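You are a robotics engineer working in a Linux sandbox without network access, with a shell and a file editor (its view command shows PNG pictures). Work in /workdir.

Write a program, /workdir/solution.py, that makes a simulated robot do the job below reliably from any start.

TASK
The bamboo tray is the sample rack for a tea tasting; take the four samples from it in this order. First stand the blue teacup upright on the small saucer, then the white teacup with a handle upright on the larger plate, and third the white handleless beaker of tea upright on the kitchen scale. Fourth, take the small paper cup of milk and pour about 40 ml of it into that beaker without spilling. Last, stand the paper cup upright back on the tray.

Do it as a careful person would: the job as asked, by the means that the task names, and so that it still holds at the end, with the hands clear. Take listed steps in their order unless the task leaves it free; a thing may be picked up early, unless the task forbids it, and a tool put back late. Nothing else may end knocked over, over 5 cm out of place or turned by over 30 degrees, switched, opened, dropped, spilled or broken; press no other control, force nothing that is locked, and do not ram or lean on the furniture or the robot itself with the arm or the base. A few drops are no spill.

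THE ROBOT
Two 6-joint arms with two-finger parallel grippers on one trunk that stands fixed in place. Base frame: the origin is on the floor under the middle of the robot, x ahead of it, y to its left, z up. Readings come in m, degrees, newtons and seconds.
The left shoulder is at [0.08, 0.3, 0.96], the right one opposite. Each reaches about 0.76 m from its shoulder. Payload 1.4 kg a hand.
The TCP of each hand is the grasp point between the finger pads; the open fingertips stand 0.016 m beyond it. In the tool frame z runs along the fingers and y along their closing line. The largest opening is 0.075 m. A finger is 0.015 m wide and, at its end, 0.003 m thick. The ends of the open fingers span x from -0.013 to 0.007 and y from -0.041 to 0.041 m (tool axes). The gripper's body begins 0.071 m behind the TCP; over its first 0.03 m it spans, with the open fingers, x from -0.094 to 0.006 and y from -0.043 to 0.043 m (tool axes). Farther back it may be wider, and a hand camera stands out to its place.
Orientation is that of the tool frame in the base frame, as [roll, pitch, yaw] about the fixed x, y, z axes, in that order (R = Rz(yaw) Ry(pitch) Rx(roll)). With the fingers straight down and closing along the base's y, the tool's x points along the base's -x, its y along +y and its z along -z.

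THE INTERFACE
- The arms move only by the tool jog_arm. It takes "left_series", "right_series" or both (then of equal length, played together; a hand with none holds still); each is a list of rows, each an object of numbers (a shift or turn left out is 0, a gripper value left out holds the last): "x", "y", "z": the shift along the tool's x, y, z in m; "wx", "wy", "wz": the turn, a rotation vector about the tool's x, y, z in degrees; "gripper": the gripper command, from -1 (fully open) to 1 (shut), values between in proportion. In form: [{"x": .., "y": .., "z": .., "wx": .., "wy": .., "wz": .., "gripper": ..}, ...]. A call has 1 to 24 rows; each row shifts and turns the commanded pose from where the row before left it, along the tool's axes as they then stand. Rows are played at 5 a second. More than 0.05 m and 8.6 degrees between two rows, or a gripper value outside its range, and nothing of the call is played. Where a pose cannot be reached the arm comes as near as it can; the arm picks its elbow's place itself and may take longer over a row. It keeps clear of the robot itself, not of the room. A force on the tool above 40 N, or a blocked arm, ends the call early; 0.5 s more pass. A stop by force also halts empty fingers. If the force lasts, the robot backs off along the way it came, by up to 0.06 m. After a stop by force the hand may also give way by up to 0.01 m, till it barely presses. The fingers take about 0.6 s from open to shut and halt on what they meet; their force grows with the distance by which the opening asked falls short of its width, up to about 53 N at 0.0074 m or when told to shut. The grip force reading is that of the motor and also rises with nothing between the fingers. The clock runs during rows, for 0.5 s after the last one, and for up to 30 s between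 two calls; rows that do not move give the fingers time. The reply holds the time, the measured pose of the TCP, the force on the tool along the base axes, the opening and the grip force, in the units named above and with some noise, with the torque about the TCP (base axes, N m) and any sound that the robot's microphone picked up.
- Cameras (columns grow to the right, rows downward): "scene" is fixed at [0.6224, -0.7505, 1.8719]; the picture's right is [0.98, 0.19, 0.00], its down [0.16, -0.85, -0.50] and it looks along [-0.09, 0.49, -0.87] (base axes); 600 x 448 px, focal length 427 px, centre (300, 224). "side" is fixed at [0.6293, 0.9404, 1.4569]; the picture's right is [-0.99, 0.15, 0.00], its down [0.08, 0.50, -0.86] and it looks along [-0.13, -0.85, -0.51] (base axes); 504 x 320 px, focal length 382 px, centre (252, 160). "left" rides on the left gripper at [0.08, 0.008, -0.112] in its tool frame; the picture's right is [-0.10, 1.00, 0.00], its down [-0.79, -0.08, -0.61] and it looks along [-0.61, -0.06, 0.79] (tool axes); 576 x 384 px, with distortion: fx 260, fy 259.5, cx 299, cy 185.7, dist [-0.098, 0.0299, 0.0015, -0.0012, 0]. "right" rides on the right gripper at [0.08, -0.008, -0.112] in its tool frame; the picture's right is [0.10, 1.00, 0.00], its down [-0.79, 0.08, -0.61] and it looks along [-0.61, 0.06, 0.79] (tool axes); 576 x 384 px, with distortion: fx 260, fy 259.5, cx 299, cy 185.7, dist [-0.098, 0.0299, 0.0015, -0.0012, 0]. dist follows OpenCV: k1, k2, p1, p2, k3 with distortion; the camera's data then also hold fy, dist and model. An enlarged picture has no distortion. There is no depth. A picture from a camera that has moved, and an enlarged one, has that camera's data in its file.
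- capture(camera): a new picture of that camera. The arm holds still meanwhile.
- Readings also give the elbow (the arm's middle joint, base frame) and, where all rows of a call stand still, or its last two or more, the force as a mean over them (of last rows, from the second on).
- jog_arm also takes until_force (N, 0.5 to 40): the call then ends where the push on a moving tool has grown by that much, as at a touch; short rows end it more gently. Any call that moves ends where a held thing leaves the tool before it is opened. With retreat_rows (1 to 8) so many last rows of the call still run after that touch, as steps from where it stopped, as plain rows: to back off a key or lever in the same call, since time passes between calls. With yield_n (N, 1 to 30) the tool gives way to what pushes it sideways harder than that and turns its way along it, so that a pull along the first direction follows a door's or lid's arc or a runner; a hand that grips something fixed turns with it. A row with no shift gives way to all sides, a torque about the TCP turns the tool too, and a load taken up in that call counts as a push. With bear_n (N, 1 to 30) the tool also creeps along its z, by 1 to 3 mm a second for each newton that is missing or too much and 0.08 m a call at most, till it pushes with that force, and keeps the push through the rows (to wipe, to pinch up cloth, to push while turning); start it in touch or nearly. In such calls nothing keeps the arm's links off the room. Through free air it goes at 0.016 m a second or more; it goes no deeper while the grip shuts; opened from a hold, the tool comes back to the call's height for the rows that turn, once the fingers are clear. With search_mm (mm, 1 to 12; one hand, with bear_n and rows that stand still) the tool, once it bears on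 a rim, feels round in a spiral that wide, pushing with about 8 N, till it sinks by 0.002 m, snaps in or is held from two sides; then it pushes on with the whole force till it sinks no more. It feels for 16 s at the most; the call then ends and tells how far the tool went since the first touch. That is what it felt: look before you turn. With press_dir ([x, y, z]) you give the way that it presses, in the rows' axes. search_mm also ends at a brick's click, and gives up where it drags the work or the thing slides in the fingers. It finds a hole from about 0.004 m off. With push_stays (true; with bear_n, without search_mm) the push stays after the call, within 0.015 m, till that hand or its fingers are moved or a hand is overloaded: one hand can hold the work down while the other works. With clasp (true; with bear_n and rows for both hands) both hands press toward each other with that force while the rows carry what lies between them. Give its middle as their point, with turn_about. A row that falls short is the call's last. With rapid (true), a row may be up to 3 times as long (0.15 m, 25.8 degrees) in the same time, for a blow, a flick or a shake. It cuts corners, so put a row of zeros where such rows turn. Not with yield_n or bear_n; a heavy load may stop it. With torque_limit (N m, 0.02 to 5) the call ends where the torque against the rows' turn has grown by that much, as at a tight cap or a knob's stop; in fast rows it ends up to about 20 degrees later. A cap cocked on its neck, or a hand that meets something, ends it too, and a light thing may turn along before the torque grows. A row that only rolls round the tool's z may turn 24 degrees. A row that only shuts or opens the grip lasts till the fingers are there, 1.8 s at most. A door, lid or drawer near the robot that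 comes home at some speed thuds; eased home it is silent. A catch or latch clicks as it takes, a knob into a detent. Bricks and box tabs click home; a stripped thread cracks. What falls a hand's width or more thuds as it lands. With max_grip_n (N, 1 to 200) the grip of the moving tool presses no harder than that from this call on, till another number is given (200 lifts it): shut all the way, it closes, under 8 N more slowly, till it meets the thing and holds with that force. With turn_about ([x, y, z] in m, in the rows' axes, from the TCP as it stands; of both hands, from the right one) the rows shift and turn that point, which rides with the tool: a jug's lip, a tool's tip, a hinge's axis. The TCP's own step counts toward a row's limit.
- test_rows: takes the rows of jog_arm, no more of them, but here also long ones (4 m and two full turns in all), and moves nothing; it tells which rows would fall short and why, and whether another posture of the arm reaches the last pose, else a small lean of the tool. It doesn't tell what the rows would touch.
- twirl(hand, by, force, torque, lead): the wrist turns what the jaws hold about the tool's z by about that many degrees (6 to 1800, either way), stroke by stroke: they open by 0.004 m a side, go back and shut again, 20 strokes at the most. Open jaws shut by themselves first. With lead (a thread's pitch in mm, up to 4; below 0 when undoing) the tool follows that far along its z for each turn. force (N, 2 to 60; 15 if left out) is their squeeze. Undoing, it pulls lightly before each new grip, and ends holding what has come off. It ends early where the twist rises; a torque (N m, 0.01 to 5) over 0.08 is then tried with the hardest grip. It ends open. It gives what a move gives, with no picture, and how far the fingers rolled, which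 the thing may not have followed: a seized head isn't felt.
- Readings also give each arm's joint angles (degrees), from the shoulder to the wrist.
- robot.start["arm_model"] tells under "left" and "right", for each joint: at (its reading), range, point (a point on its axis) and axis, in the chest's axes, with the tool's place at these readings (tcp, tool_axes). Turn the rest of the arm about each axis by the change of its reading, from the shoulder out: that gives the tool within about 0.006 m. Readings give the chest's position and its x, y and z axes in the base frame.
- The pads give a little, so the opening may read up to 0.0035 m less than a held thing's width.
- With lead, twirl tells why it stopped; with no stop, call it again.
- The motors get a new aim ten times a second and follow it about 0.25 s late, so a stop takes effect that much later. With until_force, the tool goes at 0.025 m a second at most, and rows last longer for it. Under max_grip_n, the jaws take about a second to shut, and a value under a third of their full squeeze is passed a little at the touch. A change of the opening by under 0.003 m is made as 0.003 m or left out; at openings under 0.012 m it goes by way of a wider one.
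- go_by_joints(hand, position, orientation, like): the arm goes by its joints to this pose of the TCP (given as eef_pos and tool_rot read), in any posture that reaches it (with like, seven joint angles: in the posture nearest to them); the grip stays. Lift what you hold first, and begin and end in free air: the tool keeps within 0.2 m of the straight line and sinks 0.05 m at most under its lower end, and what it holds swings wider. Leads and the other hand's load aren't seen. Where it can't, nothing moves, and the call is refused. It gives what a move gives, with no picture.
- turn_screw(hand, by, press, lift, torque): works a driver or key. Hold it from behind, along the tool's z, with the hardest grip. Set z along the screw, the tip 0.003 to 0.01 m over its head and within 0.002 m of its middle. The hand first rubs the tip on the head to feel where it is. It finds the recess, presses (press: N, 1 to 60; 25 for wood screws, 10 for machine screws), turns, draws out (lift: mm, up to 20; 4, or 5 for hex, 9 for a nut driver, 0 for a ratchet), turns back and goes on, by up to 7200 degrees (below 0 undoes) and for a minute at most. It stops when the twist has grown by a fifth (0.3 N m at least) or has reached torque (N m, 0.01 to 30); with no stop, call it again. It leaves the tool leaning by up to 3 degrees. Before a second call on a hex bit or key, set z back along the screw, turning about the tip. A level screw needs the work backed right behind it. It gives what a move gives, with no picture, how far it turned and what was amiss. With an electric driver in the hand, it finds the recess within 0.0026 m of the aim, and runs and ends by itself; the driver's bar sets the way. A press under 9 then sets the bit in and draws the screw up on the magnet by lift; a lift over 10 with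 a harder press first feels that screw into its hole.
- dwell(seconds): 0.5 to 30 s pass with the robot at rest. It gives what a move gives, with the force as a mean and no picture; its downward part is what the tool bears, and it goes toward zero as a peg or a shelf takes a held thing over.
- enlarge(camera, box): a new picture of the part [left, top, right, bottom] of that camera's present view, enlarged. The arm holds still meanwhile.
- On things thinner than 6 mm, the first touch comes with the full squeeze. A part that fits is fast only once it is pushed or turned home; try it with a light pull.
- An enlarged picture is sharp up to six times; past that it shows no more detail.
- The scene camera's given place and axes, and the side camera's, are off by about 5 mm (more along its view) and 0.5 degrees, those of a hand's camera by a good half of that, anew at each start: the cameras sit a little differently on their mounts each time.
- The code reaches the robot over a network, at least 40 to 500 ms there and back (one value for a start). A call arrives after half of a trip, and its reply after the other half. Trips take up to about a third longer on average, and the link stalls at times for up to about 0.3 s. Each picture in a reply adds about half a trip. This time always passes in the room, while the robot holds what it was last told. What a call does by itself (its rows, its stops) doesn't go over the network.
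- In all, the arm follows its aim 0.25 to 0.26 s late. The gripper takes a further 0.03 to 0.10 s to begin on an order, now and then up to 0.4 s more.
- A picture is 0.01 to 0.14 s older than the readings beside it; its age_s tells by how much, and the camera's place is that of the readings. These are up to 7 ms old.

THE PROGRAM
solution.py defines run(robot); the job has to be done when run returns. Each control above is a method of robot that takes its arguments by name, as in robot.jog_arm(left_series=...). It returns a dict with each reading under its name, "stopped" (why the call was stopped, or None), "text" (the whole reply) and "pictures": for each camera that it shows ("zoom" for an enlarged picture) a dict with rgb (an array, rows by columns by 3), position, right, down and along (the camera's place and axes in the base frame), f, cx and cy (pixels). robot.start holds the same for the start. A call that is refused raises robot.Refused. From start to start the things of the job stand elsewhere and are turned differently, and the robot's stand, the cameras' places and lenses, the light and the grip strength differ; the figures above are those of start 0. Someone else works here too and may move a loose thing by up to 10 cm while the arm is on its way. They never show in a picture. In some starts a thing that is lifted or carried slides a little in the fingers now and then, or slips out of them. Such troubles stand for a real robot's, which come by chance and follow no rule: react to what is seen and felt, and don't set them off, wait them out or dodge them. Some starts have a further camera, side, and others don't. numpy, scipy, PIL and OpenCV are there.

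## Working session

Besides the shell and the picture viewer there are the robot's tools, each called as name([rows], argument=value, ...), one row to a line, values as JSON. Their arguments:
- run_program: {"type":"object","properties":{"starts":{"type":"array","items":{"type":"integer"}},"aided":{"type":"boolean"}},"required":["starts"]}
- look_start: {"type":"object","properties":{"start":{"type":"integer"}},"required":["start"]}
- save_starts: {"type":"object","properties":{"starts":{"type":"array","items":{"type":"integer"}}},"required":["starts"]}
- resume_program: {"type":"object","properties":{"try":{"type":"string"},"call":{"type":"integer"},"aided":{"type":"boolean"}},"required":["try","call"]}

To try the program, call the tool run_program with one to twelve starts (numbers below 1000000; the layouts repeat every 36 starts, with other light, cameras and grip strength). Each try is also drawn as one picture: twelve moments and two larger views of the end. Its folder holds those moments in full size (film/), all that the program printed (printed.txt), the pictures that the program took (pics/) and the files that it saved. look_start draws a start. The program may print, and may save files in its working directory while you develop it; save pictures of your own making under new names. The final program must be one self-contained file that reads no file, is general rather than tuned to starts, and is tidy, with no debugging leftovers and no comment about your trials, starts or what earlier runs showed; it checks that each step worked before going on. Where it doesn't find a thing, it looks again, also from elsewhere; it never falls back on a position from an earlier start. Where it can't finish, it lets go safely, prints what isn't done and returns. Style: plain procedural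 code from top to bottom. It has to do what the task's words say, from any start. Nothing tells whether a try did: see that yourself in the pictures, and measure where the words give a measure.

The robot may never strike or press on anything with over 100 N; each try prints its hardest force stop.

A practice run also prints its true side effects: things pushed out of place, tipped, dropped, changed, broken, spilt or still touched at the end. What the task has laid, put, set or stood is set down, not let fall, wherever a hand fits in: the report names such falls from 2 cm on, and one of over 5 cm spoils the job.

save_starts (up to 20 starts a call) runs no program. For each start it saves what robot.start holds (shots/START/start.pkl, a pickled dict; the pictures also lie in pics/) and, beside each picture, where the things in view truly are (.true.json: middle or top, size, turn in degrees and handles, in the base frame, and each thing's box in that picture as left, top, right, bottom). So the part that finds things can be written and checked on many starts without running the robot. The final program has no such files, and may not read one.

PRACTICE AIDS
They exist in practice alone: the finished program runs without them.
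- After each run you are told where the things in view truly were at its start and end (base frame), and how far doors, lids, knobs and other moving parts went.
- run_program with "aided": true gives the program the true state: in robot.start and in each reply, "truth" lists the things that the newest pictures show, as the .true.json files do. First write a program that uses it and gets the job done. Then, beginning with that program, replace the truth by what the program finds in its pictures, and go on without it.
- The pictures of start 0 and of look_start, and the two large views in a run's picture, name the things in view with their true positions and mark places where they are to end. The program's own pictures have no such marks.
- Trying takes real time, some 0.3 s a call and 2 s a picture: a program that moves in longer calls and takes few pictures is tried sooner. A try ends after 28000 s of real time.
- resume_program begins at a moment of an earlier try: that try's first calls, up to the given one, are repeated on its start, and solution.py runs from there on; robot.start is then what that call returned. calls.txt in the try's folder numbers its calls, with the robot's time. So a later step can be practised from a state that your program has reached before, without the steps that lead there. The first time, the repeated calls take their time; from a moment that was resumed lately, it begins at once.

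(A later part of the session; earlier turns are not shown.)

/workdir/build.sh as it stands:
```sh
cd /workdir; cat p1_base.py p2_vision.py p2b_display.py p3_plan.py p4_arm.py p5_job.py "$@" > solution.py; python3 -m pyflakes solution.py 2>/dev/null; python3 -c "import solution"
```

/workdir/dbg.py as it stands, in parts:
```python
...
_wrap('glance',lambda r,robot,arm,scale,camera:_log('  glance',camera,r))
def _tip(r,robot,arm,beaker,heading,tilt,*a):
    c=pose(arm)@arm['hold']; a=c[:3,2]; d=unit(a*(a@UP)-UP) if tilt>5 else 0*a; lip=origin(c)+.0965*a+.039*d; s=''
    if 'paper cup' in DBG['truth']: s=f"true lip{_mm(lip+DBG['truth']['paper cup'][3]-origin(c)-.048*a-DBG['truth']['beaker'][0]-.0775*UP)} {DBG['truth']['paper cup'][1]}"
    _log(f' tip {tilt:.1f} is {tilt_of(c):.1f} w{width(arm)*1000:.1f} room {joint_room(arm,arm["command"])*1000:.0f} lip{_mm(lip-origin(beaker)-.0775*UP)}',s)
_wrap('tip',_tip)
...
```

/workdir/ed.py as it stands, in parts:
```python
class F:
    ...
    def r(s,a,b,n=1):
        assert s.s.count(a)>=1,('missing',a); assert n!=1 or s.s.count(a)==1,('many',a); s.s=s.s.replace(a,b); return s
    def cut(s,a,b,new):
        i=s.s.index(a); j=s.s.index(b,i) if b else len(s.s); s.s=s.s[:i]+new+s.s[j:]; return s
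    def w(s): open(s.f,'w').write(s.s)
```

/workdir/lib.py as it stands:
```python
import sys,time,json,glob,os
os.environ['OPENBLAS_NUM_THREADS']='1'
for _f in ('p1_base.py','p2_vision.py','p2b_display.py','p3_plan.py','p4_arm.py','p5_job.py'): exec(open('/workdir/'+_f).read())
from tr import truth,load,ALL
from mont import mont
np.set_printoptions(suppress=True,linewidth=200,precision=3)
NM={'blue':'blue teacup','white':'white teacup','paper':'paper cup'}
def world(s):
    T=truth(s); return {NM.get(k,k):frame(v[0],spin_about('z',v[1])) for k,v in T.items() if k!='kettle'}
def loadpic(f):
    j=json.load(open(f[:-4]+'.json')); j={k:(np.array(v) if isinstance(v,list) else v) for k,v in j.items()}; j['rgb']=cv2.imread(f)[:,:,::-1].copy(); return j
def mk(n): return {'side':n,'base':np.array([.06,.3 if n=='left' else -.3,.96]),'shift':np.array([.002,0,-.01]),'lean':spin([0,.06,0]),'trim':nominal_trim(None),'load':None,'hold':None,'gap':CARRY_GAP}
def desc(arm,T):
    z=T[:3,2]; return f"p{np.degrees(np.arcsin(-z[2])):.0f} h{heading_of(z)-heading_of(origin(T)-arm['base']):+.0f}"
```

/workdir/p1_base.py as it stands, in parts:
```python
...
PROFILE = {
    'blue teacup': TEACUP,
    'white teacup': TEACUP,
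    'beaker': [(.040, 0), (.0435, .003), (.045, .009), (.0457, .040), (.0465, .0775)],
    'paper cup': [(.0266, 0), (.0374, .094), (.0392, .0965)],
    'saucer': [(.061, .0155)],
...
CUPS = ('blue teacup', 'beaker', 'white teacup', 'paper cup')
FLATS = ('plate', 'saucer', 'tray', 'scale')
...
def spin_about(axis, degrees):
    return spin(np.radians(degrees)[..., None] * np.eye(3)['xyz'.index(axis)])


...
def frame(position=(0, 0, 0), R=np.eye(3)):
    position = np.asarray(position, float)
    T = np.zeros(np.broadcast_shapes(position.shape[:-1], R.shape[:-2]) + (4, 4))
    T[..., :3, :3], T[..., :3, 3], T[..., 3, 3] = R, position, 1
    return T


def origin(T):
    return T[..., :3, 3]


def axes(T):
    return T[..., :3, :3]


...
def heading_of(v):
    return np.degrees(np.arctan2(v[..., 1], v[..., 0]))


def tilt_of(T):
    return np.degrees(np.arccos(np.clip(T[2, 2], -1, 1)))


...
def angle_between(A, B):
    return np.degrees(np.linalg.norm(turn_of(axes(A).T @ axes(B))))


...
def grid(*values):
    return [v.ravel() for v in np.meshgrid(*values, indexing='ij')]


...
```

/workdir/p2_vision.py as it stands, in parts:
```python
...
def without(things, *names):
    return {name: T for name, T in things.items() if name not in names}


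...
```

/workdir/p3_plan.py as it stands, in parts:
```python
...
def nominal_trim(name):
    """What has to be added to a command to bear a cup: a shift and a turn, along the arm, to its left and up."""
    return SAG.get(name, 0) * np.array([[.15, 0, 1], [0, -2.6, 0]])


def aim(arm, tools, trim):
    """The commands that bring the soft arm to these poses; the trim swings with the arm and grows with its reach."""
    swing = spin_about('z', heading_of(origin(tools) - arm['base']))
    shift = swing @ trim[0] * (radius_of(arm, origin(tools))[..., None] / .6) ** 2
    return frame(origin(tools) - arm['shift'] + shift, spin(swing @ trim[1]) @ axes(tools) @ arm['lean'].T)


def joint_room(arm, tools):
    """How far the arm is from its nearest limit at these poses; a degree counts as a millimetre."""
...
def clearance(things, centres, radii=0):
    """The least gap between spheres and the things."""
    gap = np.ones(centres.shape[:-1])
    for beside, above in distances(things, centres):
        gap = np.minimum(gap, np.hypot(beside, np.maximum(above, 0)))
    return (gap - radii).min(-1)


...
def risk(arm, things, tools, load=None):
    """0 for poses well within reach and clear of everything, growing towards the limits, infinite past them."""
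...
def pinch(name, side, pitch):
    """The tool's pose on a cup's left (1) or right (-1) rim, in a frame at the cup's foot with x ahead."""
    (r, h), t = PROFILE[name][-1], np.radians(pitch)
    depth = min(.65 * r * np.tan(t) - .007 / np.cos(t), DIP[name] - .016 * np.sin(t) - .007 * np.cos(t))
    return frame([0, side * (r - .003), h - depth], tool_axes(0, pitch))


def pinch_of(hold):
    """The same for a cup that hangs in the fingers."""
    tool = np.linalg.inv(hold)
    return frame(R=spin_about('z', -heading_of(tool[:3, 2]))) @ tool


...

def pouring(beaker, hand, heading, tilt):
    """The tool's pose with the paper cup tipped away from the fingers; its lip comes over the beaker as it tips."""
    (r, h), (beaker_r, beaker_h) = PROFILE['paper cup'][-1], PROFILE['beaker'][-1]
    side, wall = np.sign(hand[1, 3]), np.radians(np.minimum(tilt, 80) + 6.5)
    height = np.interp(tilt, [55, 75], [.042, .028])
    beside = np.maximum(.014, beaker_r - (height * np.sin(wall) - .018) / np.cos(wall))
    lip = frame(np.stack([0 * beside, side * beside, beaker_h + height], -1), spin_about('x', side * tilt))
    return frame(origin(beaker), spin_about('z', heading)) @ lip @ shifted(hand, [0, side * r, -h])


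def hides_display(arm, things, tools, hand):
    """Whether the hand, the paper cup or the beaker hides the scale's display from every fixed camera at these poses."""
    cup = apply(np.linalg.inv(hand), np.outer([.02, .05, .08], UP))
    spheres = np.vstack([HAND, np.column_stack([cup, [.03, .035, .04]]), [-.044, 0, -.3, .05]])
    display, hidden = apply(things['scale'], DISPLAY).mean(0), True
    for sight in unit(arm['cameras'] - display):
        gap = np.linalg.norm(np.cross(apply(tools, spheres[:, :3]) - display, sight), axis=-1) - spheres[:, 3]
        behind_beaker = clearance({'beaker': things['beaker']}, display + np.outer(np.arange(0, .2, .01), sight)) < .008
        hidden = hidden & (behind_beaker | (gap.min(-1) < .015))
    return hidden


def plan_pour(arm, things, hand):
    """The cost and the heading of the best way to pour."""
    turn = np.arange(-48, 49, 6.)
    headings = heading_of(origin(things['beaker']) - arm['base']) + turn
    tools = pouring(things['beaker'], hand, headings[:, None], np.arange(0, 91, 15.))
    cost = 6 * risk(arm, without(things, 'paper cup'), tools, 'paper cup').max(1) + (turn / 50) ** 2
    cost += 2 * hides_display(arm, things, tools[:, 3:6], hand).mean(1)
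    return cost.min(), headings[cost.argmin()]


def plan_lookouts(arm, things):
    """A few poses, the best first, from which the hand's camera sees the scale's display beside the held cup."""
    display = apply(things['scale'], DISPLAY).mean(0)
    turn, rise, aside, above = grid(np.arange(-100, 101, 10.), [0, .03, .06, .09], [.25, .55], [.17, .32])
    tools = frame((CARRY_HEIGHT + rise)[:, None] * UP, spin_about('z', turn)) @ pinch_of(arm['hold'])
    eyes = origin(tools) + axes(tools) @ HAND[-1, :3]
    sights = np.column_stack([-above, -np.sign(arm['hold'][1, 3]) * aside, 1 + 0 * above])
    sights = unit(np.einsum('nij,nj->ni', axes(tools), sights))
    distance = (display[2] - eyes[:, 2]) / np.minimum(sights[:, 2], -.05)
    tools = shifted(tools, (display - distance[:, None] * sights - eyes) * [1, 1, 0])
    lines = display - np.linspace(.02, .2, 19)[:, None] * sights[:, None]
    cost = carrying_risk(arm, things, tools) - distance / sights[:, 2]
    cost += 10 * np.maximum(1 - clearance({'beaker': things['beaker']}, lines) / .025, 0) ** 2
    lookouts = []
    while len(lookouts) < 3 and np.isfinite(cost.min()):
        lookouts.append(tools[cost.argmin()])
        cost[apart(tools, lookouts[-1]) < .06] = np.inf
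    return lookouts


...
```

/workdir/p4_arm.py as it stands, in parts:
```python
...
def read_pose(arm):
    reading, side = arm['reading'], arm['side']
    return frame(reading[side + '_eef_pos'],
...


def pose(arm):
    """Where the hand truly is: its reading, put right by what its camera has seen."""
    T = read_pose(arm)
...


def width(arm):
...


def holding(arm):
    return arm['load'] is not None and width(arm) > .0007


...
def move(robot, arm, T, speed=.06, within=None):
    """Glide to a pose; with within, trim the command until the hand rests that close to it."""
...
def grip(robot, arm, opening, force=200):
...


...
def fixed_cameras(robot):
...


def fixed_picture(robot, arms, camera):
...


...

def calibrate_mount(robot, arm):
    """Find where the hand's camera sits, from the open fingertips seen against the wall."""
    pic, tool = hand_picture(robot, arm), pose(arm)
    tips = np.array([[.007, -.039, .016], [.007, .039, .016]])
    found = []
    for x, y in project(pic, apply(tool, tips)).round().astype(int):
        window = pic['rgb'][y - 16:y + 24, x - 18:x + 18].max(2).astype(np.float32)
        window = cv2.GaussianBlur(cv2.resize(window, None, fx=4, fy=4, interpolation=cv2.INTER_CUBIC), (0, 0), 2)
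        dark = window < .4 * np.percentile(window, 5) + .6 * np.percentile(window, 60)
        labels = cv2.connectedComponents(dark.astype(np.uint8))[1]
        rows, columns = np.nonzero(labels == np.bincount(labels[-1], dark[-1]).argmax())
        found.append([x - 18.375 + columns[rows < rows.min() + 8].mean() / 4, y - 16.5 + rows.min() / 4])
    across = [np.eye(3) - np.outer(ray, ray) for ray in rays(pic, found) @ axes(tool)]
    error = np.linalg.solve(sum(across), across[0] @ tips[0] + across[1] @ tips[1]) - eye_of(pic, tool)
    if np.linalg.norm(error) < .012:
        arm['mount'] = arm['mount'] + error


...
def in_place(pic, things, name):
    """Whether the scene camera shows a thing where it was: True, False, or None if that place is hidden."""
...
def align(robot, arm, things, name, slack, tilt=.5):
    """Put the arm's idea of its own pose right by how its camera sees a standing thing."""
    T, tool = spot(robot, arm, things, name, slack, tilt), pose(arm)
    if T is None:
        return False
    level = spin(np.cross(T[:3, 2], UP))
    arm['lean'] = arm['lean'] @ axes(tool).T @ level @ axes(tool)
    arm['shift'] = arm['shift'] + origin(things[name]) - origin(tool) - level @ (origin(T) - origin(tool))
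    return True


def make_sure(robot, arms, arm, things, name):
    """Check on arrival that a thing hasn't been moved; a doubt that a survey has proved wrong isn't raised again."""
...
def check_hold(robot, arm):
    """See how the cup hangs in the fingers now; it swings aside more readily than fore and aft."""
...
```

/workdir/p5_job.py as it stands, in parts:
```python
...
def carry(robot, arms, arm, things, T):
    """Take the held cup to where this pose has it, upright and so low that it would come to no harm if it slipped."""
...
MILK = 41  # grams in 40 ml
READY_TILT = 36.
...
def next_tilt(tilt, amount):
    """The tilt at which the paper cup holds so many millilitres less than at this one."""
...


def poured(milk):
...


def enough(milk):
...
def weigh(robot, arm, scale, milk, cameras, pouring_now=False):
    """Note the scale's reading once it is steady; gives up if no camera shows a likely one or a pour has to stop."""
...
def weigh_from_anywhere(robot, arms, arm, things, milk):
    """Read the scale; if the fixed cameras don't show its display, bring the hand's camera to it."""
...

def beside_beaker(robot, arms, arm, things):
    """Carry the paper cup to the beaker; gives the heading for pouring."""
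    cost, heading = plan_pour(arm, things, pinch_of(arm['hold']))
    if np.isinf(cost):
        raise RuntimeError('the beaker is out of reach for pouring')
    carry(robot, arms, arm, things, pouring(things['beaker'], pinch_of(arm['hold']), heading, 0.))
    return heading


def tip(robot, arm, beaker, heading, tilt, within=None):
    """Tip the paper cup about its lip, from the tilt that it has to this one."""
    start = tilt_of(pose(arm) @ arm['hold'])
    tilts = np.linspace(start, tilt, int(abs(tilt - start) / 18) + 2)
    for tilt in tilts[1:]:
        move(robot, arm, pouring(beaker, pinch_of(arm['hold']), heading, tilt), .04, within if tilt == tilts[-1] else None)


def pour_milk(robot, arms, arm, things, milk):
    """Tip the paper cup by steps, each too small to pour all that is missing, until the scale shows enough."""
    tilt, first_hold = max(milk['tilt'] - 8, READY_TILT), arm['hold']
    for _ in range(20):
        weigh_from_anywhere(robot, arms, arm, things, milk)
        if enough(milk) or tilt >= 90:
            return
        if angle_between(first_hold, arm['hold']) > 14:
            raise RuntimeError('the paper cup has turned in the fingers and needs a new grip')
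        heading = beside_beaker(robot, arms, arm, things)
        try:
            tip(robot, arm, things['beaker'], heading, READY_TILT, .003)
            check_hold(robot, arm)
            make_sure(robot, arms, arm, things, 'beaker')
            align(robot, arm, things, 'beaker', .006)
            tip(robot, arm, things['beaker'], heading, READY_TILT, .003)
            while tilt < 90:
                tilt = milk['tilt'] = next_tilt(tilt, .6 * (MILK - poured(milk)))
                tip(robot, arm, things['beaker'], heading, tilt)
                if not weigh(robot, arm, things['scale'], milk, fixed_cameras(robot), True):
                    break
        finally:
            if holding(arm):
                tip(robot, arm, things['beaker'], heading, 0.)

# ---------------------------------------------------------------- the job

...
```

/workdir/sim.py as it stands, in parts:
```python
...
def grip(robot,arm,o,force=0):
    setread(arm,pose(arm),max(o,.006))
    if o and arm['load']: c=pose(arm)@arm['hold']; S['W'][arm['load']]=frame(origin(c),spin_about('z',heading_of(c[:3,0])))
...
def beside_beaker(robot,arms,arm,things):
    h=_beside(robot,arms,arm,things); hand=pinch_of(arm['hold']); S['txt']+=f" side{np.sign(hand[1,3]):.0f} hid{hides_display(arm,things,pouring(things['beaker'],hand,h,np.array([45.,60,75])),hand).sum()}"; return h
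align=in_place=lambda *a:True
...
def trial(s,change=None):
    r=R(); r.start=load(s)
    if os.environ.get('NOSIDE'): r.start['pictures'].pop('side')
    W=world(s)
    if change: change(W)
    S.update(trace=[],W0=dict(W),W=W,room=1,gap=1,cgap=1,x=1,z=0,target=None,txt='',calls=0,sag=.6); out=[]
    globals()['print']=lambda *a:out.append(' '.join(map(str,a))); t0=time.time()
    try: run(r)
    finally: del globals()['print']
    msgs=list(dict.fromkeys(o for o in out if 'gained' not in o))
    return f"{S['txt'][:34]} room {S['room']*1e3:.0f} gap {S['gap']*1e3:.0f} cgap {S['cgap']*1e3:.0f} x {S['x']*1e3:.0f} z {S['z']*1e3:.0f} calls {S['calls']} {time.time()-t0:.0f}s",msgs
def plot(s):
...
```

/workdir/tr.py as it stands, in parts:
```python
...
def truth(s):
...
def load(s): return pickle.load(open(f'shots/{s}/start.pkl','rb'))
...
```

```bash
cd /workdir && cat ed.py && mkdir -p old/ctx6 && cp p[1-5]*.py old/ctx6/ && python3 - <<'E'
from ed import F
F('p4_arm.py').r("arm['lean'] = arm['lean'] @ axes(tool).T @ level @ axes(tool)","arm['lean'] = axes(read_pose(arm)).T @ level @ axes(tool)")\
 .r("width(arm) > .0007","width(arm) > arm['shut'] + .0004")\
 .r("""    \"\"\"Raise a hand from where it starts, calibrate its camera and park it.\"\"\"""","""    \"\"\"Raise a hand from where it starts, calibrate its camera and its fingers, and park it.\"\"\"""")\
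 .r("""    calibrate_mount(robot, arm)
    grip(robot, arm, .04)
""","""    calibrate_mount(robot, arm)
    grip(robot, arm, 0)
    arm['shut'] = width(arm)
    grip(robot, arm, .04)
""").w()
F('p3_plan.py').cut("def pouring(beaker","def hides_display",'''def pouring(beaker, hand, heading, twist, tilt):
    """The tool's pose with the paper cup tipped away from the fingers; its lip comes over the beaker as it tips.

    A twist about the cup's own axis leaves the cup as it is, but lowers the wrist and so lengthens the reach.
    """
    (r, h), (beaker_r, beaker_h) = PROFILE['paper cup'][-1], PROFILE['beaker'][-1]
    side, wall = np.sign(hand[1, 3]), np.radians(np.minimum(tilt, 80) + 6.5)
    height = np.interp(tilt, [55, 75], [.042, .028])
    beside = np.maximum(.014, beaker_r - (height * np.sin(wall) - .018) / np.cos(wall))
    lip = frame(np.stack([0 * beside, side * beside, beaker_h + height], -1), spin_about('x', side * tilt))
    cup = frame([0, side * r, -h], spin_about('z', side * twist))
    return frame(origin(beaker), spin_about('z', heading)) @ lip @ cup @ hand


''').cut("def plan_pour(","def plan_lookouts",'''def plan_pour(arm, things, hand):
    """The cost, and the heading and the twist, of the best way to pour."""
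    turn, twist = grid(np.arange(-48, 49, 6.), [0., 6., 12.])
    heading = heading_of(origin(things['beaker']) - arm['base']) + turn
    tools = pouring(things['beaker'], hand, heading[:, None], twist[:, None], np.arange(0, 91, 15.))
    cost = 6 * risk(arm, without(things, 'paper cup'), tools, 'paper cup').max(1) + (turn / 50) ** 2 + (twist / 9) ** 2
    cost += 2 * hides_display(arm, things, tools[:, 3:6], hand).mean(1)
    return cost.min(), (heading[cost.argmin()], twist[cost.argmin()])


''').w()
E
sed -i "s/pouring(things\['beaker'\],hand,h,/pouring(things['beaker'],hand,*h,/; s/S\['txt'\]+=f\" side{np.sign(hand\[1,3\]):.0f}/S['txt']+=f\" tw{h[1]:.0f} side{np.sign(hand[1,3]):.0f}/; s/S\['txt'\]\[:34\]/S['txt'][:40]/; s/setread(arm,pose(arm),max(o,.006))/setread(arm,pose(arm),max(o,.006*(S['target'] is not None)))/" sim.py
python3 - <<'E'
from ed import F
F('p5_job.py').cut("def beside_beaker","# ---------------------------------------------------------------- the job",'''def beside_beaker(robot, arms, arm, things):
    """Carry the paper cup to the beaker; gives the heading and the twist for pouring."""
    cost, way = plan_pour(arm, things, pinch_of(arm['hold']))
    if np.isinf(cost):
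        raise RuntimeError('the beaker is out of reach for pouring')
    carry(robot, arms, arm, things, pouring(things['beaker'], pinch_of(arm['hold']), *way, 0.))
    return way


def tip(robot, arm, beaker, way, tilt, within=None):
    """Tip the paper cup about its lip, from the tilt that it has to this one."""
    start = tilt_of(pose(arm) @ arm['hold'])
    tilts = np.linspace(start, tilt, int(abs(tilt - start) / 18) + 2)
    *passed, last = pouring(beaker, pinch_of(arm['hold']), *way, tilts[1:])
    for tool in passed:
        move(robot, arm, tool, .04)
    move(robot, arm, last, .04, within)


def pour_milk(robot, arms, arm, things, milk):
    """Tip the paper cup by steps, each too small to pour much too much, until the scale shows enough."""
    tilt, first_hold = max(milk['tilt'] - 8, READY_TILT), arm['hold']
    for _ in range(20):
        weigh_from_anywhere(robot, arms, arm, things, milk)
        if enough(milk) or tilt >= 90:
            return
        if angle_between(first_hold, arm['hold']) > 14:
            raise RuntimeError('the paper cup has turned in the fingers and needs a new grip')
        way = beside_beaker(robot, arms, arm, things)
        try:
            tip(robot, arm, things['beaker'], way, READY_TILT, .003)
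            check_hold(robot, arm)
            make_sure(robot, arms, arm, things, 'beaker')
            align(robot, arm, things, 'beaker', .006)
            tip(robot, arm, things['beaker'], way, READY_TILT, .003)
            while tilt < 90:
                tilt = milk['tilt'] = next_tilt(tilt, max(.6 * (MILK - poured(milk)), 4.5))
                tip(robot, arm, things['beaker'], way, tilt)
                if not weigh(robot, arm, things['scale'], milk, fixed_cameras(robot), True):
                    break
        finally:
            if holding(arm):
                tip(robot, arm, things['beaker'], way, 0.)


''').w()
E
python3 sim.py 2>&1 | cut -c1-200; python3 - <<'E'
from tr import *
for s in range(20):
    t=truth(s); c=t['scale'][0]; print(s, np.round(c[:2],3), round(float(np.hypot(c[0]-.06,abs(c[1])-.3)),3), t['scale'][1], end=' | ')
E
```

```text
class F:
    def __init__(s,f): s.f='/workdir/'+f; s.s=open(s.f).read()
    def r(s,a,b,n=1):
        assert s.s.count(a)>=1,('missing',a); assert n!=1 or s.s.count(a)==1,('many',a); s.s=s.s.replace(a,b); return s
    def cut(s,a,b,new):
        i=s.s.index(a); j=s.s.index(b,i) if b else len(s.s); s.s=s.s[:i]+new+s.s[j:]; return s
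    def w(s): open(s.f,'w').write(s.s)
0  r45 r39 l36 l38 tw0 side-1 hid0 room 20 gap 21 cgap 19 x 439 z 939 calls 197 7s [] white teacup move<carry | beaker tray 0
1  r45 r32 l36 l30 tw0 side-1 hid0 room 19 gap 8 cgap 20 x 430 z 937 calls 184 6s [] white teacup move<step_to | white teacup tray 19
2  r45 r32 l40 l42 tw0 side-1 hid0 room 14 gap 14 cgap 19 x 466 z 949 calls 188 6s [] white teacup move<step_to | white teacup tray 19
3  r45 r32 l40 l45 tw0 side-1 hid0 room 14 gap 12 cgap 19 x 441 z 937 calls 187 6s [] None travel<pick | white teacup tray 19
4  r45 r33 l38 l42 tw0 side-1 hid0 room 18 gap 20 cgap 19 x 474 z 937 calls 197 7s [] white teacup move<carry | white teacup tray 19
5  r45 r31 l46 l43 tw0 side-1 hid0 room 12 gap 18 cgap 19 x 427 z 938 calls 191 7s [] white teacup move<step_to | white teacup tray 19
6  r45 r33 l40 l45 tw0 side-1 hid0 room 14 gap 15 cgap 18 x 478 z 937 calls 192 7s [] None travel<pick | white teacup blue teacup 19
7  r45 r32 l44 l40 tw0 side-1 hid0 room 5 gap 16 cgap 20 x 442 z 952 calls 184 7s [] white teacup move<step_to | white teacup tray 19
8  r45 r35 l46 l45 tw0 side-1 hid3 room 14 gap 21 cgap 17 x 396 z 937 calls 201 7s [] white teacup move<carry | white teacup tray 0
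9  r45 r30 l42 l45 tw0 side-1 hid3 room 9 gap 6 cgap 17 x 473 z 952 calls 189 6s [] None move<pick | white teacup tray 19
10  r45 r32 l40 l42 tw0 side-1 hid2 room 14 gap 14 cgap 18 x 485 z 937 calls 195 6s [] None travel<pick | white teacup tray 19
11  r45 r32 l36 l36 tw0 side-1 hid0 room 10 gap 15 cgap 19 x 479 z 937 calls 177 6s [] white teacup move<step_to | white teacup blue teacup 19
12  r45 r31 l46 l45 tw0 side-1 hid0 room 16 gap 18 cgap 18 x 444 z 937 calls 188 7s [] white teacup move<step_to | white teacup tray 19
13  r45 r33 l36 l36 tw0 side-1 hid0 room 19 gap 21 cgap 19 x 463 z 937 calls 191 7s [] white teacup move<step_to | beaker tray 0
14  r45 r32 l40 l42 tw0 side-1 hid0 room 8 gap 14 cgap 19 x 484 z 976 calls 197 6s [] white teacup move<step_to | white teacup tray 19
15  r45 r32 l40 l45 tw0 side-1 hid0 room 14 gap 4 cgap 19 x 427 z 937 calls 192 6s [] None travel<pick | white teacup tray 19
16  r45 r41 l42 l38 tw0 side-1 hid0 room 22 gap 22 cgap 20 x 417 z 937 calls 179 7s [] None move<pick | white teacup plate 0
17  r45 r33 l46 l45 tw0 side-1 hid0 room 22 gap 22 cgap 17 x 437 z 938 calls 196 7s [] white teacup move<step_to | white teacup plate 0
18  r45 r35 l46 l45 tw0 side-1 hid0 room 19 gap 22 cgap 19 x 399 z 938 calls 187 5s [] white teacup move<step_to | white teacup plate 0
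19  r45 r41 l46 l45 tw0 side-1 hid0 room 22 gap 23 cgap 20 x 394 z 937 calls 193 6s [] None move<pick | white teacup plate 0
0 [0.654 0.374] 0.599 -4.0 | 1 [0.731 0.434] 0.684 124.0 | 2 [0.593 0.423] 0.547 -46.0 | 3 [0.523 0.442] 0.484 -109.0 | 4 [0.597 0.435] 0.554 59.0 | 5 [0.617 0.43 ] 0.572 126.0 | 6 [0.502 0.429] 0.46 89.0 | 7 [0.617 0.396] 0.565 -68.0 | 8 [0.432 0.513] 0.429 2.0 | 9 [0.499 0.449] 0.464 14.0 | 10 [0.494 0.449] 0.459 -42.0 | 11 [0.703 0.318] 0.643 113.0 | 12 [0.447 0.41 ] 0.402 -167.0 | 13 [0.711 0.367] 0.654 109.0 | 14 [0.567 0.5  ] 0.545 -17.0 | 15 [0.573 0.446] 0.533 84.0 | 16 [0.651 0.403] 0.6 -116.0 | 17 [0.465 0.43 ] 0.425 72.0 | 18 [0.57 0.42] 0.524 -100.0 | 19 [0.508 0.519] 0.499 -105.0 | 
```

```bash
cd /workdir && python3 - <<'E'
exec(open('lib.py').read())
W=world(1); W['beaker']=frame([.688,.417,.928]); [W.pop(k) for k in('blue teacup','white teacup')]
arm=mk('left'); arm['cameras']=np.array([load(1)['pictures'][c]['position'] for c in('scene','side')])
for p in (28,32,36,40,44):
    hand=pinch('paper cup',-1,p); c,way=plan_pour(arm,W,hand)
    T=pouring(W['beaker'],hand,*way,np.arange(0,91,15.))
    print(p,round(c,1),np.round(way),np.round(1e3*joint_room(arm,aim(arm,T,nominal_trim('paper cup')))))
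E
sh build.sh; awk 'length>120{print FILENAME":"FNR": "length": "$0}' p[1-5]*.py
```

```text
28 0.0 [5. 0.] [33. 29. 27. 27. 31. 39. 24.]
32 0.6 [5. 6.] [23. 21. 21. 23. 30. 37. 22.]
36 3.8 [5. 6.] [ 8.  6.  7.  9. 17. 32. 21.]
40 inf [-37.   0.] [  33.  -15.  -64. -116. -162. -202. -227.]
44 inf [-37.   0.] [  18.  -31.  -82. -136. -184. -220. -239.]
p2_vision.py:38: 121:     return dict(pic, features=np.dstack([.7 * np.log((r + g + b) / 3), np.log(r / b), 1.5 * np.log(r / g)]), clear=clear)
p2_vision.py:247: 122:     """From 0 to 1, how well a thing shows its marks: a cup a pale inner wall and its drink, the scale a green display."""
p3_plan.py:196: 121:     """Whether the hand, the paper cup or the beaker hides the scale's display from every fixed camera at these poses."""
p5_job.py:66: 122:             near = [name for name in FLATS if name in things and clearance({name: things[name]}, origin(foot)[None]) < .2]
```

```bash
cd /workdir && python3 - <<'E'
from ed import F
F('p2_vision.py').r("""    return dict(pic, features=np.dstack([.7 * np.log((r + g + b) / 3), np.log(r / b), 1.5 * np.log(r / g)]), clear=clear)""",
"""    features = np.dstack([.7 * np.log((r + g + b) / 3), np.log(r / b), 1.5 * np.log(r / g)])
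    return dict(pic, features=features, clear=clear)""")\
.r("From 0 to 1, how well a thing shows its marks: a cup a pale inner wall and its drink, the scale a green display.","From 0 to 1, how well a cup shows a pale inner wall and its drink, or the scale a green display.").w()
F('p3_plan.py').r("Whether the hand, the paper cup or the beaker hides the scale's display from every fixed camera at these poses.","Whether at these poses the hand or the cups hide the scale's display from every fixed camera.").w()
F('p5_job.py').r("""            pic = fixed_picture(robot, arms, 'scene')
            near = [name for name in FLATS if name in things and clearance({name: things[name]}, origin(foot)[None]) < .2]
            if False in [in_place(pic, things, name) for name in near]:
""","""            pic, flats = fixed_picture(robot, arms, 'scene'), without(things, *CUPS)
            near = [name for name in flats if clearance({name: flats[name]}, origin(foot)[None]) < .2]
            if False in [in_place(pic, things, name) for name in near]:
""").w()
E
sed -i 's/^def _tip(r,robot,arm,beaker,heading,tilt,\*a):/def _tip(r,robot,arm,beaker,way,tilt,*a):/; s/ tip {tilt:.1f} is/ tip {tilt:.1f} tw{way[1]:.0f} is/' dbg.py
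sh build.sh dbg.py; awk 'length>120{print FILENAME":"FNR": "length": "$0}' p[1-5]*.py; python3 sim.py 0 1 | cut -c1-150
```

```text
0  r45 r39 l36 l38 tw0 side-1 hid0 room 20 gap 21 cgap 19 x 439 z 939 calls 197 6s [] white teacup move<carry | beaker tray 0
1  r45 r32 l36 l30 tw0 side-1 hid0 room 19 gap 8 cgap 20 x 430 z 937 calls 184 4s [] white teacup move<step_to | white teacup tray 19
```

run_program(starts=[181,180,191,193,195,194,192,190], aided=true)

```text
start 181: the program ran to its end; ended at 507 s after 441 calls; force stops 0; side effects: none; picture: runs/022_start181/film.png
truly, at the start (base frame, m): teacup middle [0.5, -0.022, 0.947], turned -90.0 degrees; saucer middle [0.431, -0.273, 0.918], turned 178.0 degrees; teacup middle [0.65, -0.022, 0.947], turned -90.0 degrees; side plate middle [0.725, -0.29, 0.92], turned -145.0 degrees; china beaker middle [0.65, 0.16, 0.955], turned 90.0 degrees; kitchen scale middle [0.731, 0.434, 0.919], turned 124.0 degrees; small paper cup middle [0.5, 0.16, 0.965], turned 90.0 degrees; bamboo tray middle [0.58, 0.07, 0.918], turned 90.0 degrees; left crockery cupboard door middle [0.427, 0.354, 0.51], turned to 0.0 degrees (shut 0.0, open 108.0); right crockery cupboard door middle [0.427, -0.094, 0.51], turned to 0.0 degrees (shut 0.0, open 108.0)
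truly, at the end (base frame, m): teacup middle [0.428, -0.285, 0.945], turned -102.0 degrees; saucer middle [0.431, -0.273, 0.918], turned 178.0 degrees; teacup middle [0.713, -0.298, 0.947], turned -115.0 degrees; side plate middle [0.725, -0.29, 0.92], turned -145.0 degrees; china beaker middle [0.689, 0.421, 0.967], turned 134.0 degrees; kitchen scale middle [0.731, 0.434, 0.919], turned 124.0 degrees; small paper cup middle [0.584, 0.07, 0.965], turned 92.0 degrees; bamboo tray middle [0.58, 0.07, 0.918], turned 90.0 degrees
truly, parts that move: left crockery cupboard door turns from 0 (shut) to 108 (open) degrees: 0 at the start, 0 to 0 on the way, 0 at the end; right crockery cupboard door turns from 0 (shut) to 108 (open) degrees: 0 at the start, 0 to 0 on the way, 0 at the end; kettle lid turns from 0 (shut) to 82 (open) degrees: -0 at the start, -0 to -0 on the way, -0 at the end; top supply unit drawer slides from 0 (shut) to 475 (open) mm: 0 at the start, 0 to 0 on the way, 0 at the end; kitchen scale tare button slides from 0 (shut) to 2 (open) mm: -0 at the start, -0 to -0 on the way, -0 at the end
The scale gained 39 g of milk.
[441] END real 1029 blue [0 1 4] t0 white[-7  4  6] t0 beake[-42 -13  18] t0 paper[4 0 6] t0

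start 180: the program ran to its end; ended at 511 s after 465 calls; force stops 0; side effects: none; picture: runs/022_start180/film.png
truly, at the start (base frame, m): teacup middle [0.5, -0.122, 0.947], turned -90.0 degrees; saucer middle [0.44, -0.416, 0.918], turned -84.0 degrees; teacup middle [0.65, -0.122, 0.947], turned -90.0 degrees; side plate middle [0.666, -0.452, 0.92], turned 138.0 degrees; china beaker middle [0.65, 0.06, 0.955], turned 90.0 degrees; kitchen scale middle [0.654, 0.374, 0.919], turned -4.0 degrees; small paper cup middle [0.5, 0.06, 0.965], turned 90.0 degrees; bamboo tray middle [0.58, -0.03, 0.918], turned 90.0 degrees; left crockery cupboard door middle [0.427, 0.254, 0.51], turned to 0.0 degrees (shut 0.0, open 108.0); kitchen scale tare button middle [0.703, 0.284, 0.929], slid to -0.0 (shut 0.0, open 0.002); right crockery cupboard door middle [0.427, -0.194, 0.51], turned to 0.0 degrees (shut 0.0, open 108.0)
truly, at the end (base frame, m): teacup middle [0.437, -0.426, 0.945], turned -121.0 degrees; saucer middle [0.44, -0.416, 0.918], turned -84.0 degrees; teacup middle [0.657, -0.458, 0.947], turned -124.0 degrees; side plate middle [0.666, -0.452, 0.92], turned 138.0 degrees; china beaker middle [0.648, 0.386, 0.967], turned 115.0 degrees; kitchen scale middle [0.654, 0.374, 0.919], turned -4.0 degrees; small paper cup middle [0.569, -0.021, 0.965], turned 85.0 degrees; bamboo tray middle [0.58, -0.03, 0.918], turned 90.0 degrees
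truly, parts that move: left crockery cupboard door turns from 0 (shut) to 108 (open) degrees: 0 at the start, 0 to 0 on the way, 0 at the end; kitchen scale tare button slides from 0 (shut) to 2 (open) mm: -0 at the start, -0 to -0 on the way, -0 at the end; right crockery cupboard door turns from 0 (shut) to 108 (open) degrees: 0 at the start, 0 to 0 on the way, 0 at the end; kettle lid turns from 0 (shut) to 82 (open) degrees: -0 at the start, -0 to -0 on the way, -0 at the end
The scale gained 38 g of milk.
[465] END real 1144 blue [4 1 4] t0 white[-2  5  6] t0 beake[-6 12 18] t0 paper[-11   9   6] t0

start 191: the program ran to its end; ended at 597 s after 412 calls; force stops 0; side effects: none; picture: runs/022_start191/film.png
truly, at the start (base frame, m): teacup middle [0.5, -0.122, 0.947], turned -90.0 degrees; saucer middle [0.491, -0.316, 0.918], turned 5.0 degrees; teacup middle [0.65, -0.122, 0.947], turned -90.0 degrees; side plate middle [0.74, -0.381, 0.92], turned 132.0 degrees; china beaker middle [0.65, 0.06, 0.955], turned 90.0 degrees; kitchen scale middle [0.703, 0.318, 0.919], turned 113.0 degrees; small paper cup middle [0.5, 0.06, 0.965], turned 90.0 degrees; bamboo tray middle [0.58, -0.03, 0.918], turned 90.0 degrees; left crockery cupboard door middle [0.427, 0.254, 0.51], turned to 0.0 degrees (shut 0.0, open 108.0); right crockery cupboard door middle [0.427, -0.194, 0.51], turned to 0.0 degrees (shut 0.0, open 108.0)
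truly, at the end (base frame, m): teacup middle [0.491, -0.33, 0.945], turned -103.0 degrees; saucer middle [0.491, -0.316, 0.918], turned 5.0 degrees; teacup middle [0.736, -0.386, 0.947], turned -101.0 degrees; side plate middle [0.74, -0.381, 0.92], turned 132.0 degrees; china beaker middle [0.666, 0.297, 0.967], turned 110.0 degrees; kitchen scale middle [0.703, 0.318, 0.919], turned 113.0 degrees; small paper cup middle [0.558, -0.015, 0.965], turned 89.0 degrees; bamboo tray middle [0.58, -0.03, 0.918], turned 90.0 degrees
truly, parts that move: left crockery cupboard door turns from 0 (shut) to 108 (open) degrees: 0 at the start, 0 to 0 on the way, 0 at the end; right crockery cupboard door turns from 0 (shut) to 108 (open) degrees: 0 at the start, 0 to 0 on the way, 0 at the end; kettle lid turns from 0 (shut) to 82 (open) degrees: -0 at the start, -0 to -0 on the way, -0 at the end; kitchen scale tare button slides from 0 (shut) to 2 (open) mm: -0 at the start, -0 to -0 on the way, -0 at the end
The scale gained 47 g of milk.
[412] END real 1171 blue [ 3 -1  4] t0 white[-2  8  6] t0 beake[-37 -21  18] t0 paper[-22  15   6] t0

start 193: the program ran to its end; ended at 476 s after 454 calls; force stops 0; side effects: none; picture: runs/022_start193/film.png
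truly, at the start (base frame, m): teacup middle [0.5, -0.122, 0.947], turned -90.0 degrees; saucer middle [0.476, -0.452, 0.918], turned -37.0 degrees; teacup middle [0.65, -0.122, 0.947], turned -90.0 degrees; side plate middle [0.721, -0.38, 0.92], turned 30.0 degrees; china beaker middle [0.65, 0.06, 0.955], turned 90.0 degrees; kitchen scale middle [0.711, 0.367, 0.919], turned 109.0 degrees; small paper cup middle [0.5, 0.06, 0.965], turned 90.0 degrees; bamboo tray middle [0.58, -0.03, 0.918], turned 90.0 degrees; left crockery cupboard door middle [0.427, 0.254, 0.51], turned to 0.0 degrees (shut 0.0, open 108.0); right crockery cupboard door middle [0.427, -0.194, 0.51], turned to 0.0 degrees (shut 0.0, open 108.0)
truly, at the end (base frame, m): teacup middle [0.473, -0.463, 0.945], turned -115.0 degrees; saucer middle [0.476, -0.452, 0.918], turned -37.0 degrees; teacup middle [0.707, -0.393, 0.947], turned -101.0 degrees; side plate middle [0.721, -0.38, 0.92], turned 30.0 degrees; china beaker middle [0.666, 0.363, 0.967], turned 115.0 degrees; kitchen scale middle [0.711, 0.367, 0.919], turned 109.0 degrees; small paper cup middle [0.562, -0.023, 0.965], turned 85.0 degrees; bamboo tray middle [0.58, -0.03, 0.918], turned 90.0 degrees
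truly, parts that move: left crockery cupboard door turns from 0 (shut) to 108 (open) degrees: 0 at the start, 0 to 0 on the way, 0 at the end; right crockery cupboard door turns from 0 (shut) to 108 (open) degrees: 0 at the start, 0 to 0 on the way, 0 at the end; kettle switch turns from 0 (shut) to 14 (open) degrees: 0 at the start, 0 to 0 on the way, 0 at the end; kettle lid turns from 0 (shut) to 82 (open) degrees: -0 at the start, -0 to -0 on the way, -0 at the end; kitchen scale tare button slides from 0 (shut) to 2 (open) mm: -0 at the start, -0 to -0 on the way, -0 at the end
The scale gained 43 g of milk.
[454] END real 1035 blue [2 1 4] t0 white[-12   0   6] t0 beake[-45  -4  18] t0 paper[-18   7   6] t0

start 195: the program ran to its end; ended at 611 s after 468 calls; force stops 0; side effects: none; picture: runs/022_start195/film.png
truly, at the start (base frame, m): teacup middle [0.5, -0.022, 0.947], turned -90.0 degrees; saucer middle [0.428, -0.303, 0.918], turned 175.0 degrees; teacup middle [0.65, -0.022, 0.947], turned -90.0 degrees; side plate middle [0.709, -0.388, 0.92], turned -136.0 degrees; china beaker middle [0.65, 0.16, 0.955], turned 90.0 degrees; kitchen scale middle [0.573, 0.446, 0.919], turned 84.0 degrees; small paper cup middle [0.5, 0.16, 0.965], turned 90.0 degrees; bamboo tray middle [0.58, 0.07, 0.918], turned 90.0 degrees; left crockery cupboard door middle [0.427, 0.354, 0.51], turned to 0.0 degrees (shut 0.0, open 108.0); kitchen scale tare button middle [0.664, 0.492, 0.929], slid to -0.0 (shut 0.0, open 0.002); right crockery cupboard door middle [0.427, -0.094, 0.51], turned to 0.0 degrees (shut 0.0, open 108.0)
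truly, at the end (base frame, m): teacup middle [0.427, -0.316, 0.945], turned -109.0 degrees; saucer middle [0.428, -0.303, 0.918], turned 175.0 degrees; teacup middle [0.707, -0.403, 0.947], turned -99.0 degrees; side plate middle [0.709, -0.388, 0.92], turned -136.0 degrees; china beaker middle [0.554, 0.446, 0.967], turned 134.0 degrees; kitchen scale middle [0.573, 0.446, 0.919], turned 84.0 degrees; small paper cup middle [0.566, 0.081, 0.965], turned 82.0 degrees; bamboo tray middle [0.58, 0.07, 0.918], turned 90.0 degrees; kitchen scale tare button middle [0.664, 0.492, 0.929], slid to -0.0 (shut 0.0, open 0.002); kettle switch middle [0.601, -0.717, 0.948], turned to 0.0 degrees (shut 0.0, open 14.0)
truly, parts that move: left crockery cupboard door turns from 0 (shut) to 108 (open) degrees: 0 at the start, 0 to 0 on the way, 0 at the end; kitchen scale tare button slides from 0 (shut) to 2 (open) mm: -0 at the start, -0 to -0 on the way, -0 at the end; right crockery cupboard door turns from 0 (shut) to 108 (open) degrees: 0 at the start, 0 to 0 on the way, 0 at the end; kettle lid turns from 0 (shut) to 82 (open) degrees: -0 at the start, -0 to -0 on the way, -0 at the end; kettle switch turns from 0 (shut) to 14 (open) degrees: 0 at the start, 0 to 0 on the way, 0 at the end
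rejected beaker 26
The scale gained 43 g of milk.
[468] END real 1293 blue [ 3 -1  4] t0 white[ 0 -2  6] t0 beake[-19   0  18] t0 paper[-14  11   6] t0

start 194: the program ran to its end; ended at 564 s after 479 calls; force stops 0; side effects: none; picture: runs/022_start194/film.png
truly, at the start (base frame, m): teacup middle [0.5, -0.022, 0.947], turned -90.0 degrees; saucer middle [0.495, -0.231, 0.918], turned -37.0 degrees; teacup middle [0.65, -0.022, 0.947], turned -90.0 degrees; side plate middle [0.733, -0.309, 0.92], turned 116.0 degrees; china beaker middle [0.65, 0.16, 0.955], turned 90.0 degrees; kitchen scale middle [0.567, 0.5, 0.919], turned -17.0 degrees; small paper cup middle [0.5, 0.16, 0.965], turned 90.0 degrees; bamboo tray middle [0.58, 0.07, 0.918], turned 90.0 degrees; left crockery cupboard door middle [0.427, 0.354, 0.51], turned to 0.0 degrees (shut 0.0, open 108.0); right crockery cupboard door middle [0.427, -0.094, 0.51], turned to 0.0 degrees (shut 0.0, open 108.0)
truly, at the end (base frame, m): teacup middle [0.494, -0.243, 0.945], turned -100.0 degrees; saucer middle [0.495, -0.231, 0.918], turned -37.0 degrees; teacup middle [0.724, -0.31, 0.947], turned -107.0 degrees; side plate middle [0.733, -0.309, 0.92], turned 116.0 degrees; china beaker middle [0.585, 0.479, 0.967], turned 127.0 degrees; kitchen scale middle [0.567, 0.5, 0.919], turned -17.0 degrees; small paper cup middle [0.57, 0.088, 0.965], turned 80.0 degrees; bamboo tray middle [0.58, 0.07, 0.918], turned 90.0 degrees
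truly, parts that move: left crockery cupboard door turns from 0 (shut) to 108 (open) degrees: 0 at the start, 0 to 0 on the way, 0 at the end; right crockery cupboard door turns from 0 (shut) to 108 (open) degrees: 0 at the start, 0 to 0 on the way, 0 at the end; kitchen scale tare button slides from 0 (shut) to 2 (open) mm: -0 at the start, -0 to -0 on the way, -0 at the end; kettle lid turns from 0 (shut) to 82 (open) degrees: -0 at the start, -0 to -0 on the way, -0 at the end
[106]   TRUTH MOVED white teacup [ 1 -4 -7]
[198]   !! jog_arm stopped in row 3 (left hand): the held thing left the tool; the comman None
Interrupted: the left arm stopped short: stopped in row 3 (left hand): the held thing left the tool; the commanded pose is now the measured one.
[449]   in_place ov60 scale False q0.65 s0.44 [16 -9  0]
The scale gained 41 g of milk.
[479] END real 1120 blue [1 1 4] t0 white[-5 11  6] t0 beake[ 18 -21  18] t0 paper[-10  18   6] t0

start 192: the program ran to its end; ended at 782 s after 589 calls; force stops 0; side effects: none; picture: runs/022_start192/film.png
truly, at the start (base frame, m): teacup middle [0.45, -0.072, 0.947], turned -90.0 degrees; saucer middle [0.474, -0.26, 0.918], turned 83.0 degrees; teacup middle [0.6, -0.072, 0.947], turned -90.0 degrees; side plate middle [0.74, -0.382, 0.92], turned 173.0 degrees; china beaker middle [0.6, 0.11, 0.955], turned 90.0 degrees; kitchen scale middle [0.447, 0.41, 0.919], turned -167.0 degrees; small paper cup middle [0.45, 0.11, 0.965], turned 90.0 degrees; bamboo tray middle [0.53, 0.02, 0.918], turned 90.0 degrees; kitchen scale tare button middle [0.374, 0.482, 0.929], slid to -0.0 (shut 0.0, open 0.002); kettle switch middle [0.551, -0.767, 0.948], turned to 0.0 degrees (shut 0.0, open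 14.0)
truly, at the end (base frame, m): teacup middle [0.47, -0.274, 0.945], turned -103.0 degrees; saucer middle [0.474, -0.26, 0.918], turned 83.0 degrees; teacup middle [0.724, -0.404, 0.947], turned -105.0 degrees; side plate middle [0.74, -0.382, 0.92], turned 173.0 degrees; china beaker middle [0.46, 0.391, 0.967], turned 124.0 degrees; kitchen scale middle [0.447, 0.41, 0.919], turned -167.0 degrees; small paper cup middle [0.53, 0.016, 0.965], turned 76.0 degrees; bamboo tray middle [0.53, 0.02, 0.918], turned 90.0 degrees; kitchen scale tare button middle [0.374, 0.482, 0.929], slid to -0.0 (shut 0.0, open 0.002); kettle switch middle [0.551, -0.767, 0.948], turned to 0.0 degrees (shut 0.0, open 14.0); kettle lid middle [0.649, -0.715, 1.125], turned to -0.0 degrees (shut 0.0, open 82.0)
truly, parts that move: kitchen scale tare button slides from 0 (shut) to 2 (open) mm: -0 at the start, -0 to -0 on the way, -0 at the end; kettle switch turns from 0 (shut) to 14 (open) degrees: 0 at the start, 0 to 0 on the way, 0 at the end; kettle lid turns from 0 (shut) to 82 (open) degrees: -0 at the start, -0 to -0 on the way, -0 at the end
[40]   TRUTH MOVED blue teacup [ 5  0 -6]
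Interrupted: the left arm stopped short: out of reach.
[492] PUT BACK
Interrupted: the left arm stopped short: out of reach.
[494] PUT BACK
Interrupted: the left arm stopped short: out of reach.
[500] PUT BACK
The scale gained 43 g of milk.
[589] END real 1672 blue [-1 -1  4] t0 white[-13  -9   6] t0 beake[ 13 -19  18] t0 paper[ 0 -4  6] t0

start 190: the program ran to its end; ended at 1091 s after 898 calls; force stops 0; side effects: none; picture: runs/022_start190/film.png
truly, at the start (base frame, m): teacup middle [0.5, -0.022, 0.947], turned -90.0 degrees; saucer middle [0.492, -0.264, 0.918], turned -180.0 degrees; teacup middle [0.65, -0.022, 0.947], turned -90.0 degrees; side plate middle [0.73, -0.382, 0.92], turned -5.0 degrees; china beaker middle [0.65, 0.16, 0.955], turned 90.0 degrees; kitchen scale middle [0.494, 0.449, 0.919], turned -42.0 degrees; small paper cup middle [0.5, 0.16, 0.965], turned 90.0 degrees; bamboo tray middle [0.58, 0.07, 0.918], turned 90.0 degrees; kitchen scale tare button middle [0.478, 0.348, 0.929], slid to -0.0 (shut 0.0, open 0.002); left crockery cupboard door middle [0.427, 0.354, 0.51], turned to 0.0 degrees (shut 0.0, open 108.0); right crockery cupboard door middle [0.427, -0.094, 0.51], turned to 0.0 degrees (shut 0.0, open 108.0)
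truly, at the end (base frame, m): teacup middle [0.491, -0.277, 0.945], turned -97.0 degrees; saucer middle [0.492, -0.264, 0.918], turned -180.0 degrees; teacup middle [0.717, -0.392, 0.947], turned -106.0 degrees; side plate middle [0.73, -0.382, 0.92], turned -5.0 degrees; china beaker middle [0.507, 0.472, 0.967], turned 160.0 degrees; kitchen scale middle [0.494, 0.449, 0.919], turned -42.0 degrees; small paper cup middle [0.584, 0.121, 0.965], turned 79.0 degrees; bamboo tray middle [0.582, 0.12, 0.918], turned 100.0 degrees; kitchen scale tare button middle [0.478, 0.348, 0.929], slid to -0.0 (shut 0.0, open 0.002)
truly, parts that move: kitchen scale tare button slides from 0 (shut) to 2 (open) mm: -0 at the start, -0 to -0 on the way, -0 at the end; left crockery cupboard door turns from 0 (shut) to 108 (open) degrees: 0 at the start, 0 to 0 on the way, 0 at the end; right crockery cupboard door turns from 0 (shut) to 108 (open) degrees: 0 at the start, 0 to 0 on the way, 0 at the end; kettle switch turns from 0 (shut) to 14 (open) degrees: 0 at the start, 0 to 0 on the way, 0 at the end; kettle lid turns from 0 (shut) to 82 (open) degrees: -0 at the start, -0 to -0 on the way, -0 at the end
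[39]   TRUTH MOVED blue teacup [ 8  3 -5]
rejected beaker 34
rejected beaker 35
rejected beaker 36
rejected beaker 37
rejected beaker 38
[232]   TRUTH MOVED paper cup [-2 12  0]
[232]   TRUTH MOVED tray [ 1 15  0]
[233]   TRUTH MOVED tray [ 8 11  0]
[238]   in_place ov40 tray False q0.70 s0.50 [ 0 26  3]
[239]   TRUTH MOVED paper cup [-9 14  0]
[239]   TRUTH MOVED tray [-4 19  0]
rejected beaker 41
Interrupted: the paper cup has turned in the fingers and needs a new grip.
[439] PUT BACK
rejected paper cup 82
Interrupted: the paper cup has turned in the fingers and needs a new grip.
[622] PUT BACK
The scale gained 39 g of milk.
[898] END real 2080 blue [1 0 4] t0 white[-9  2  6] t0 beake[13 23 18] t0 paper[2 1 6] t0
```

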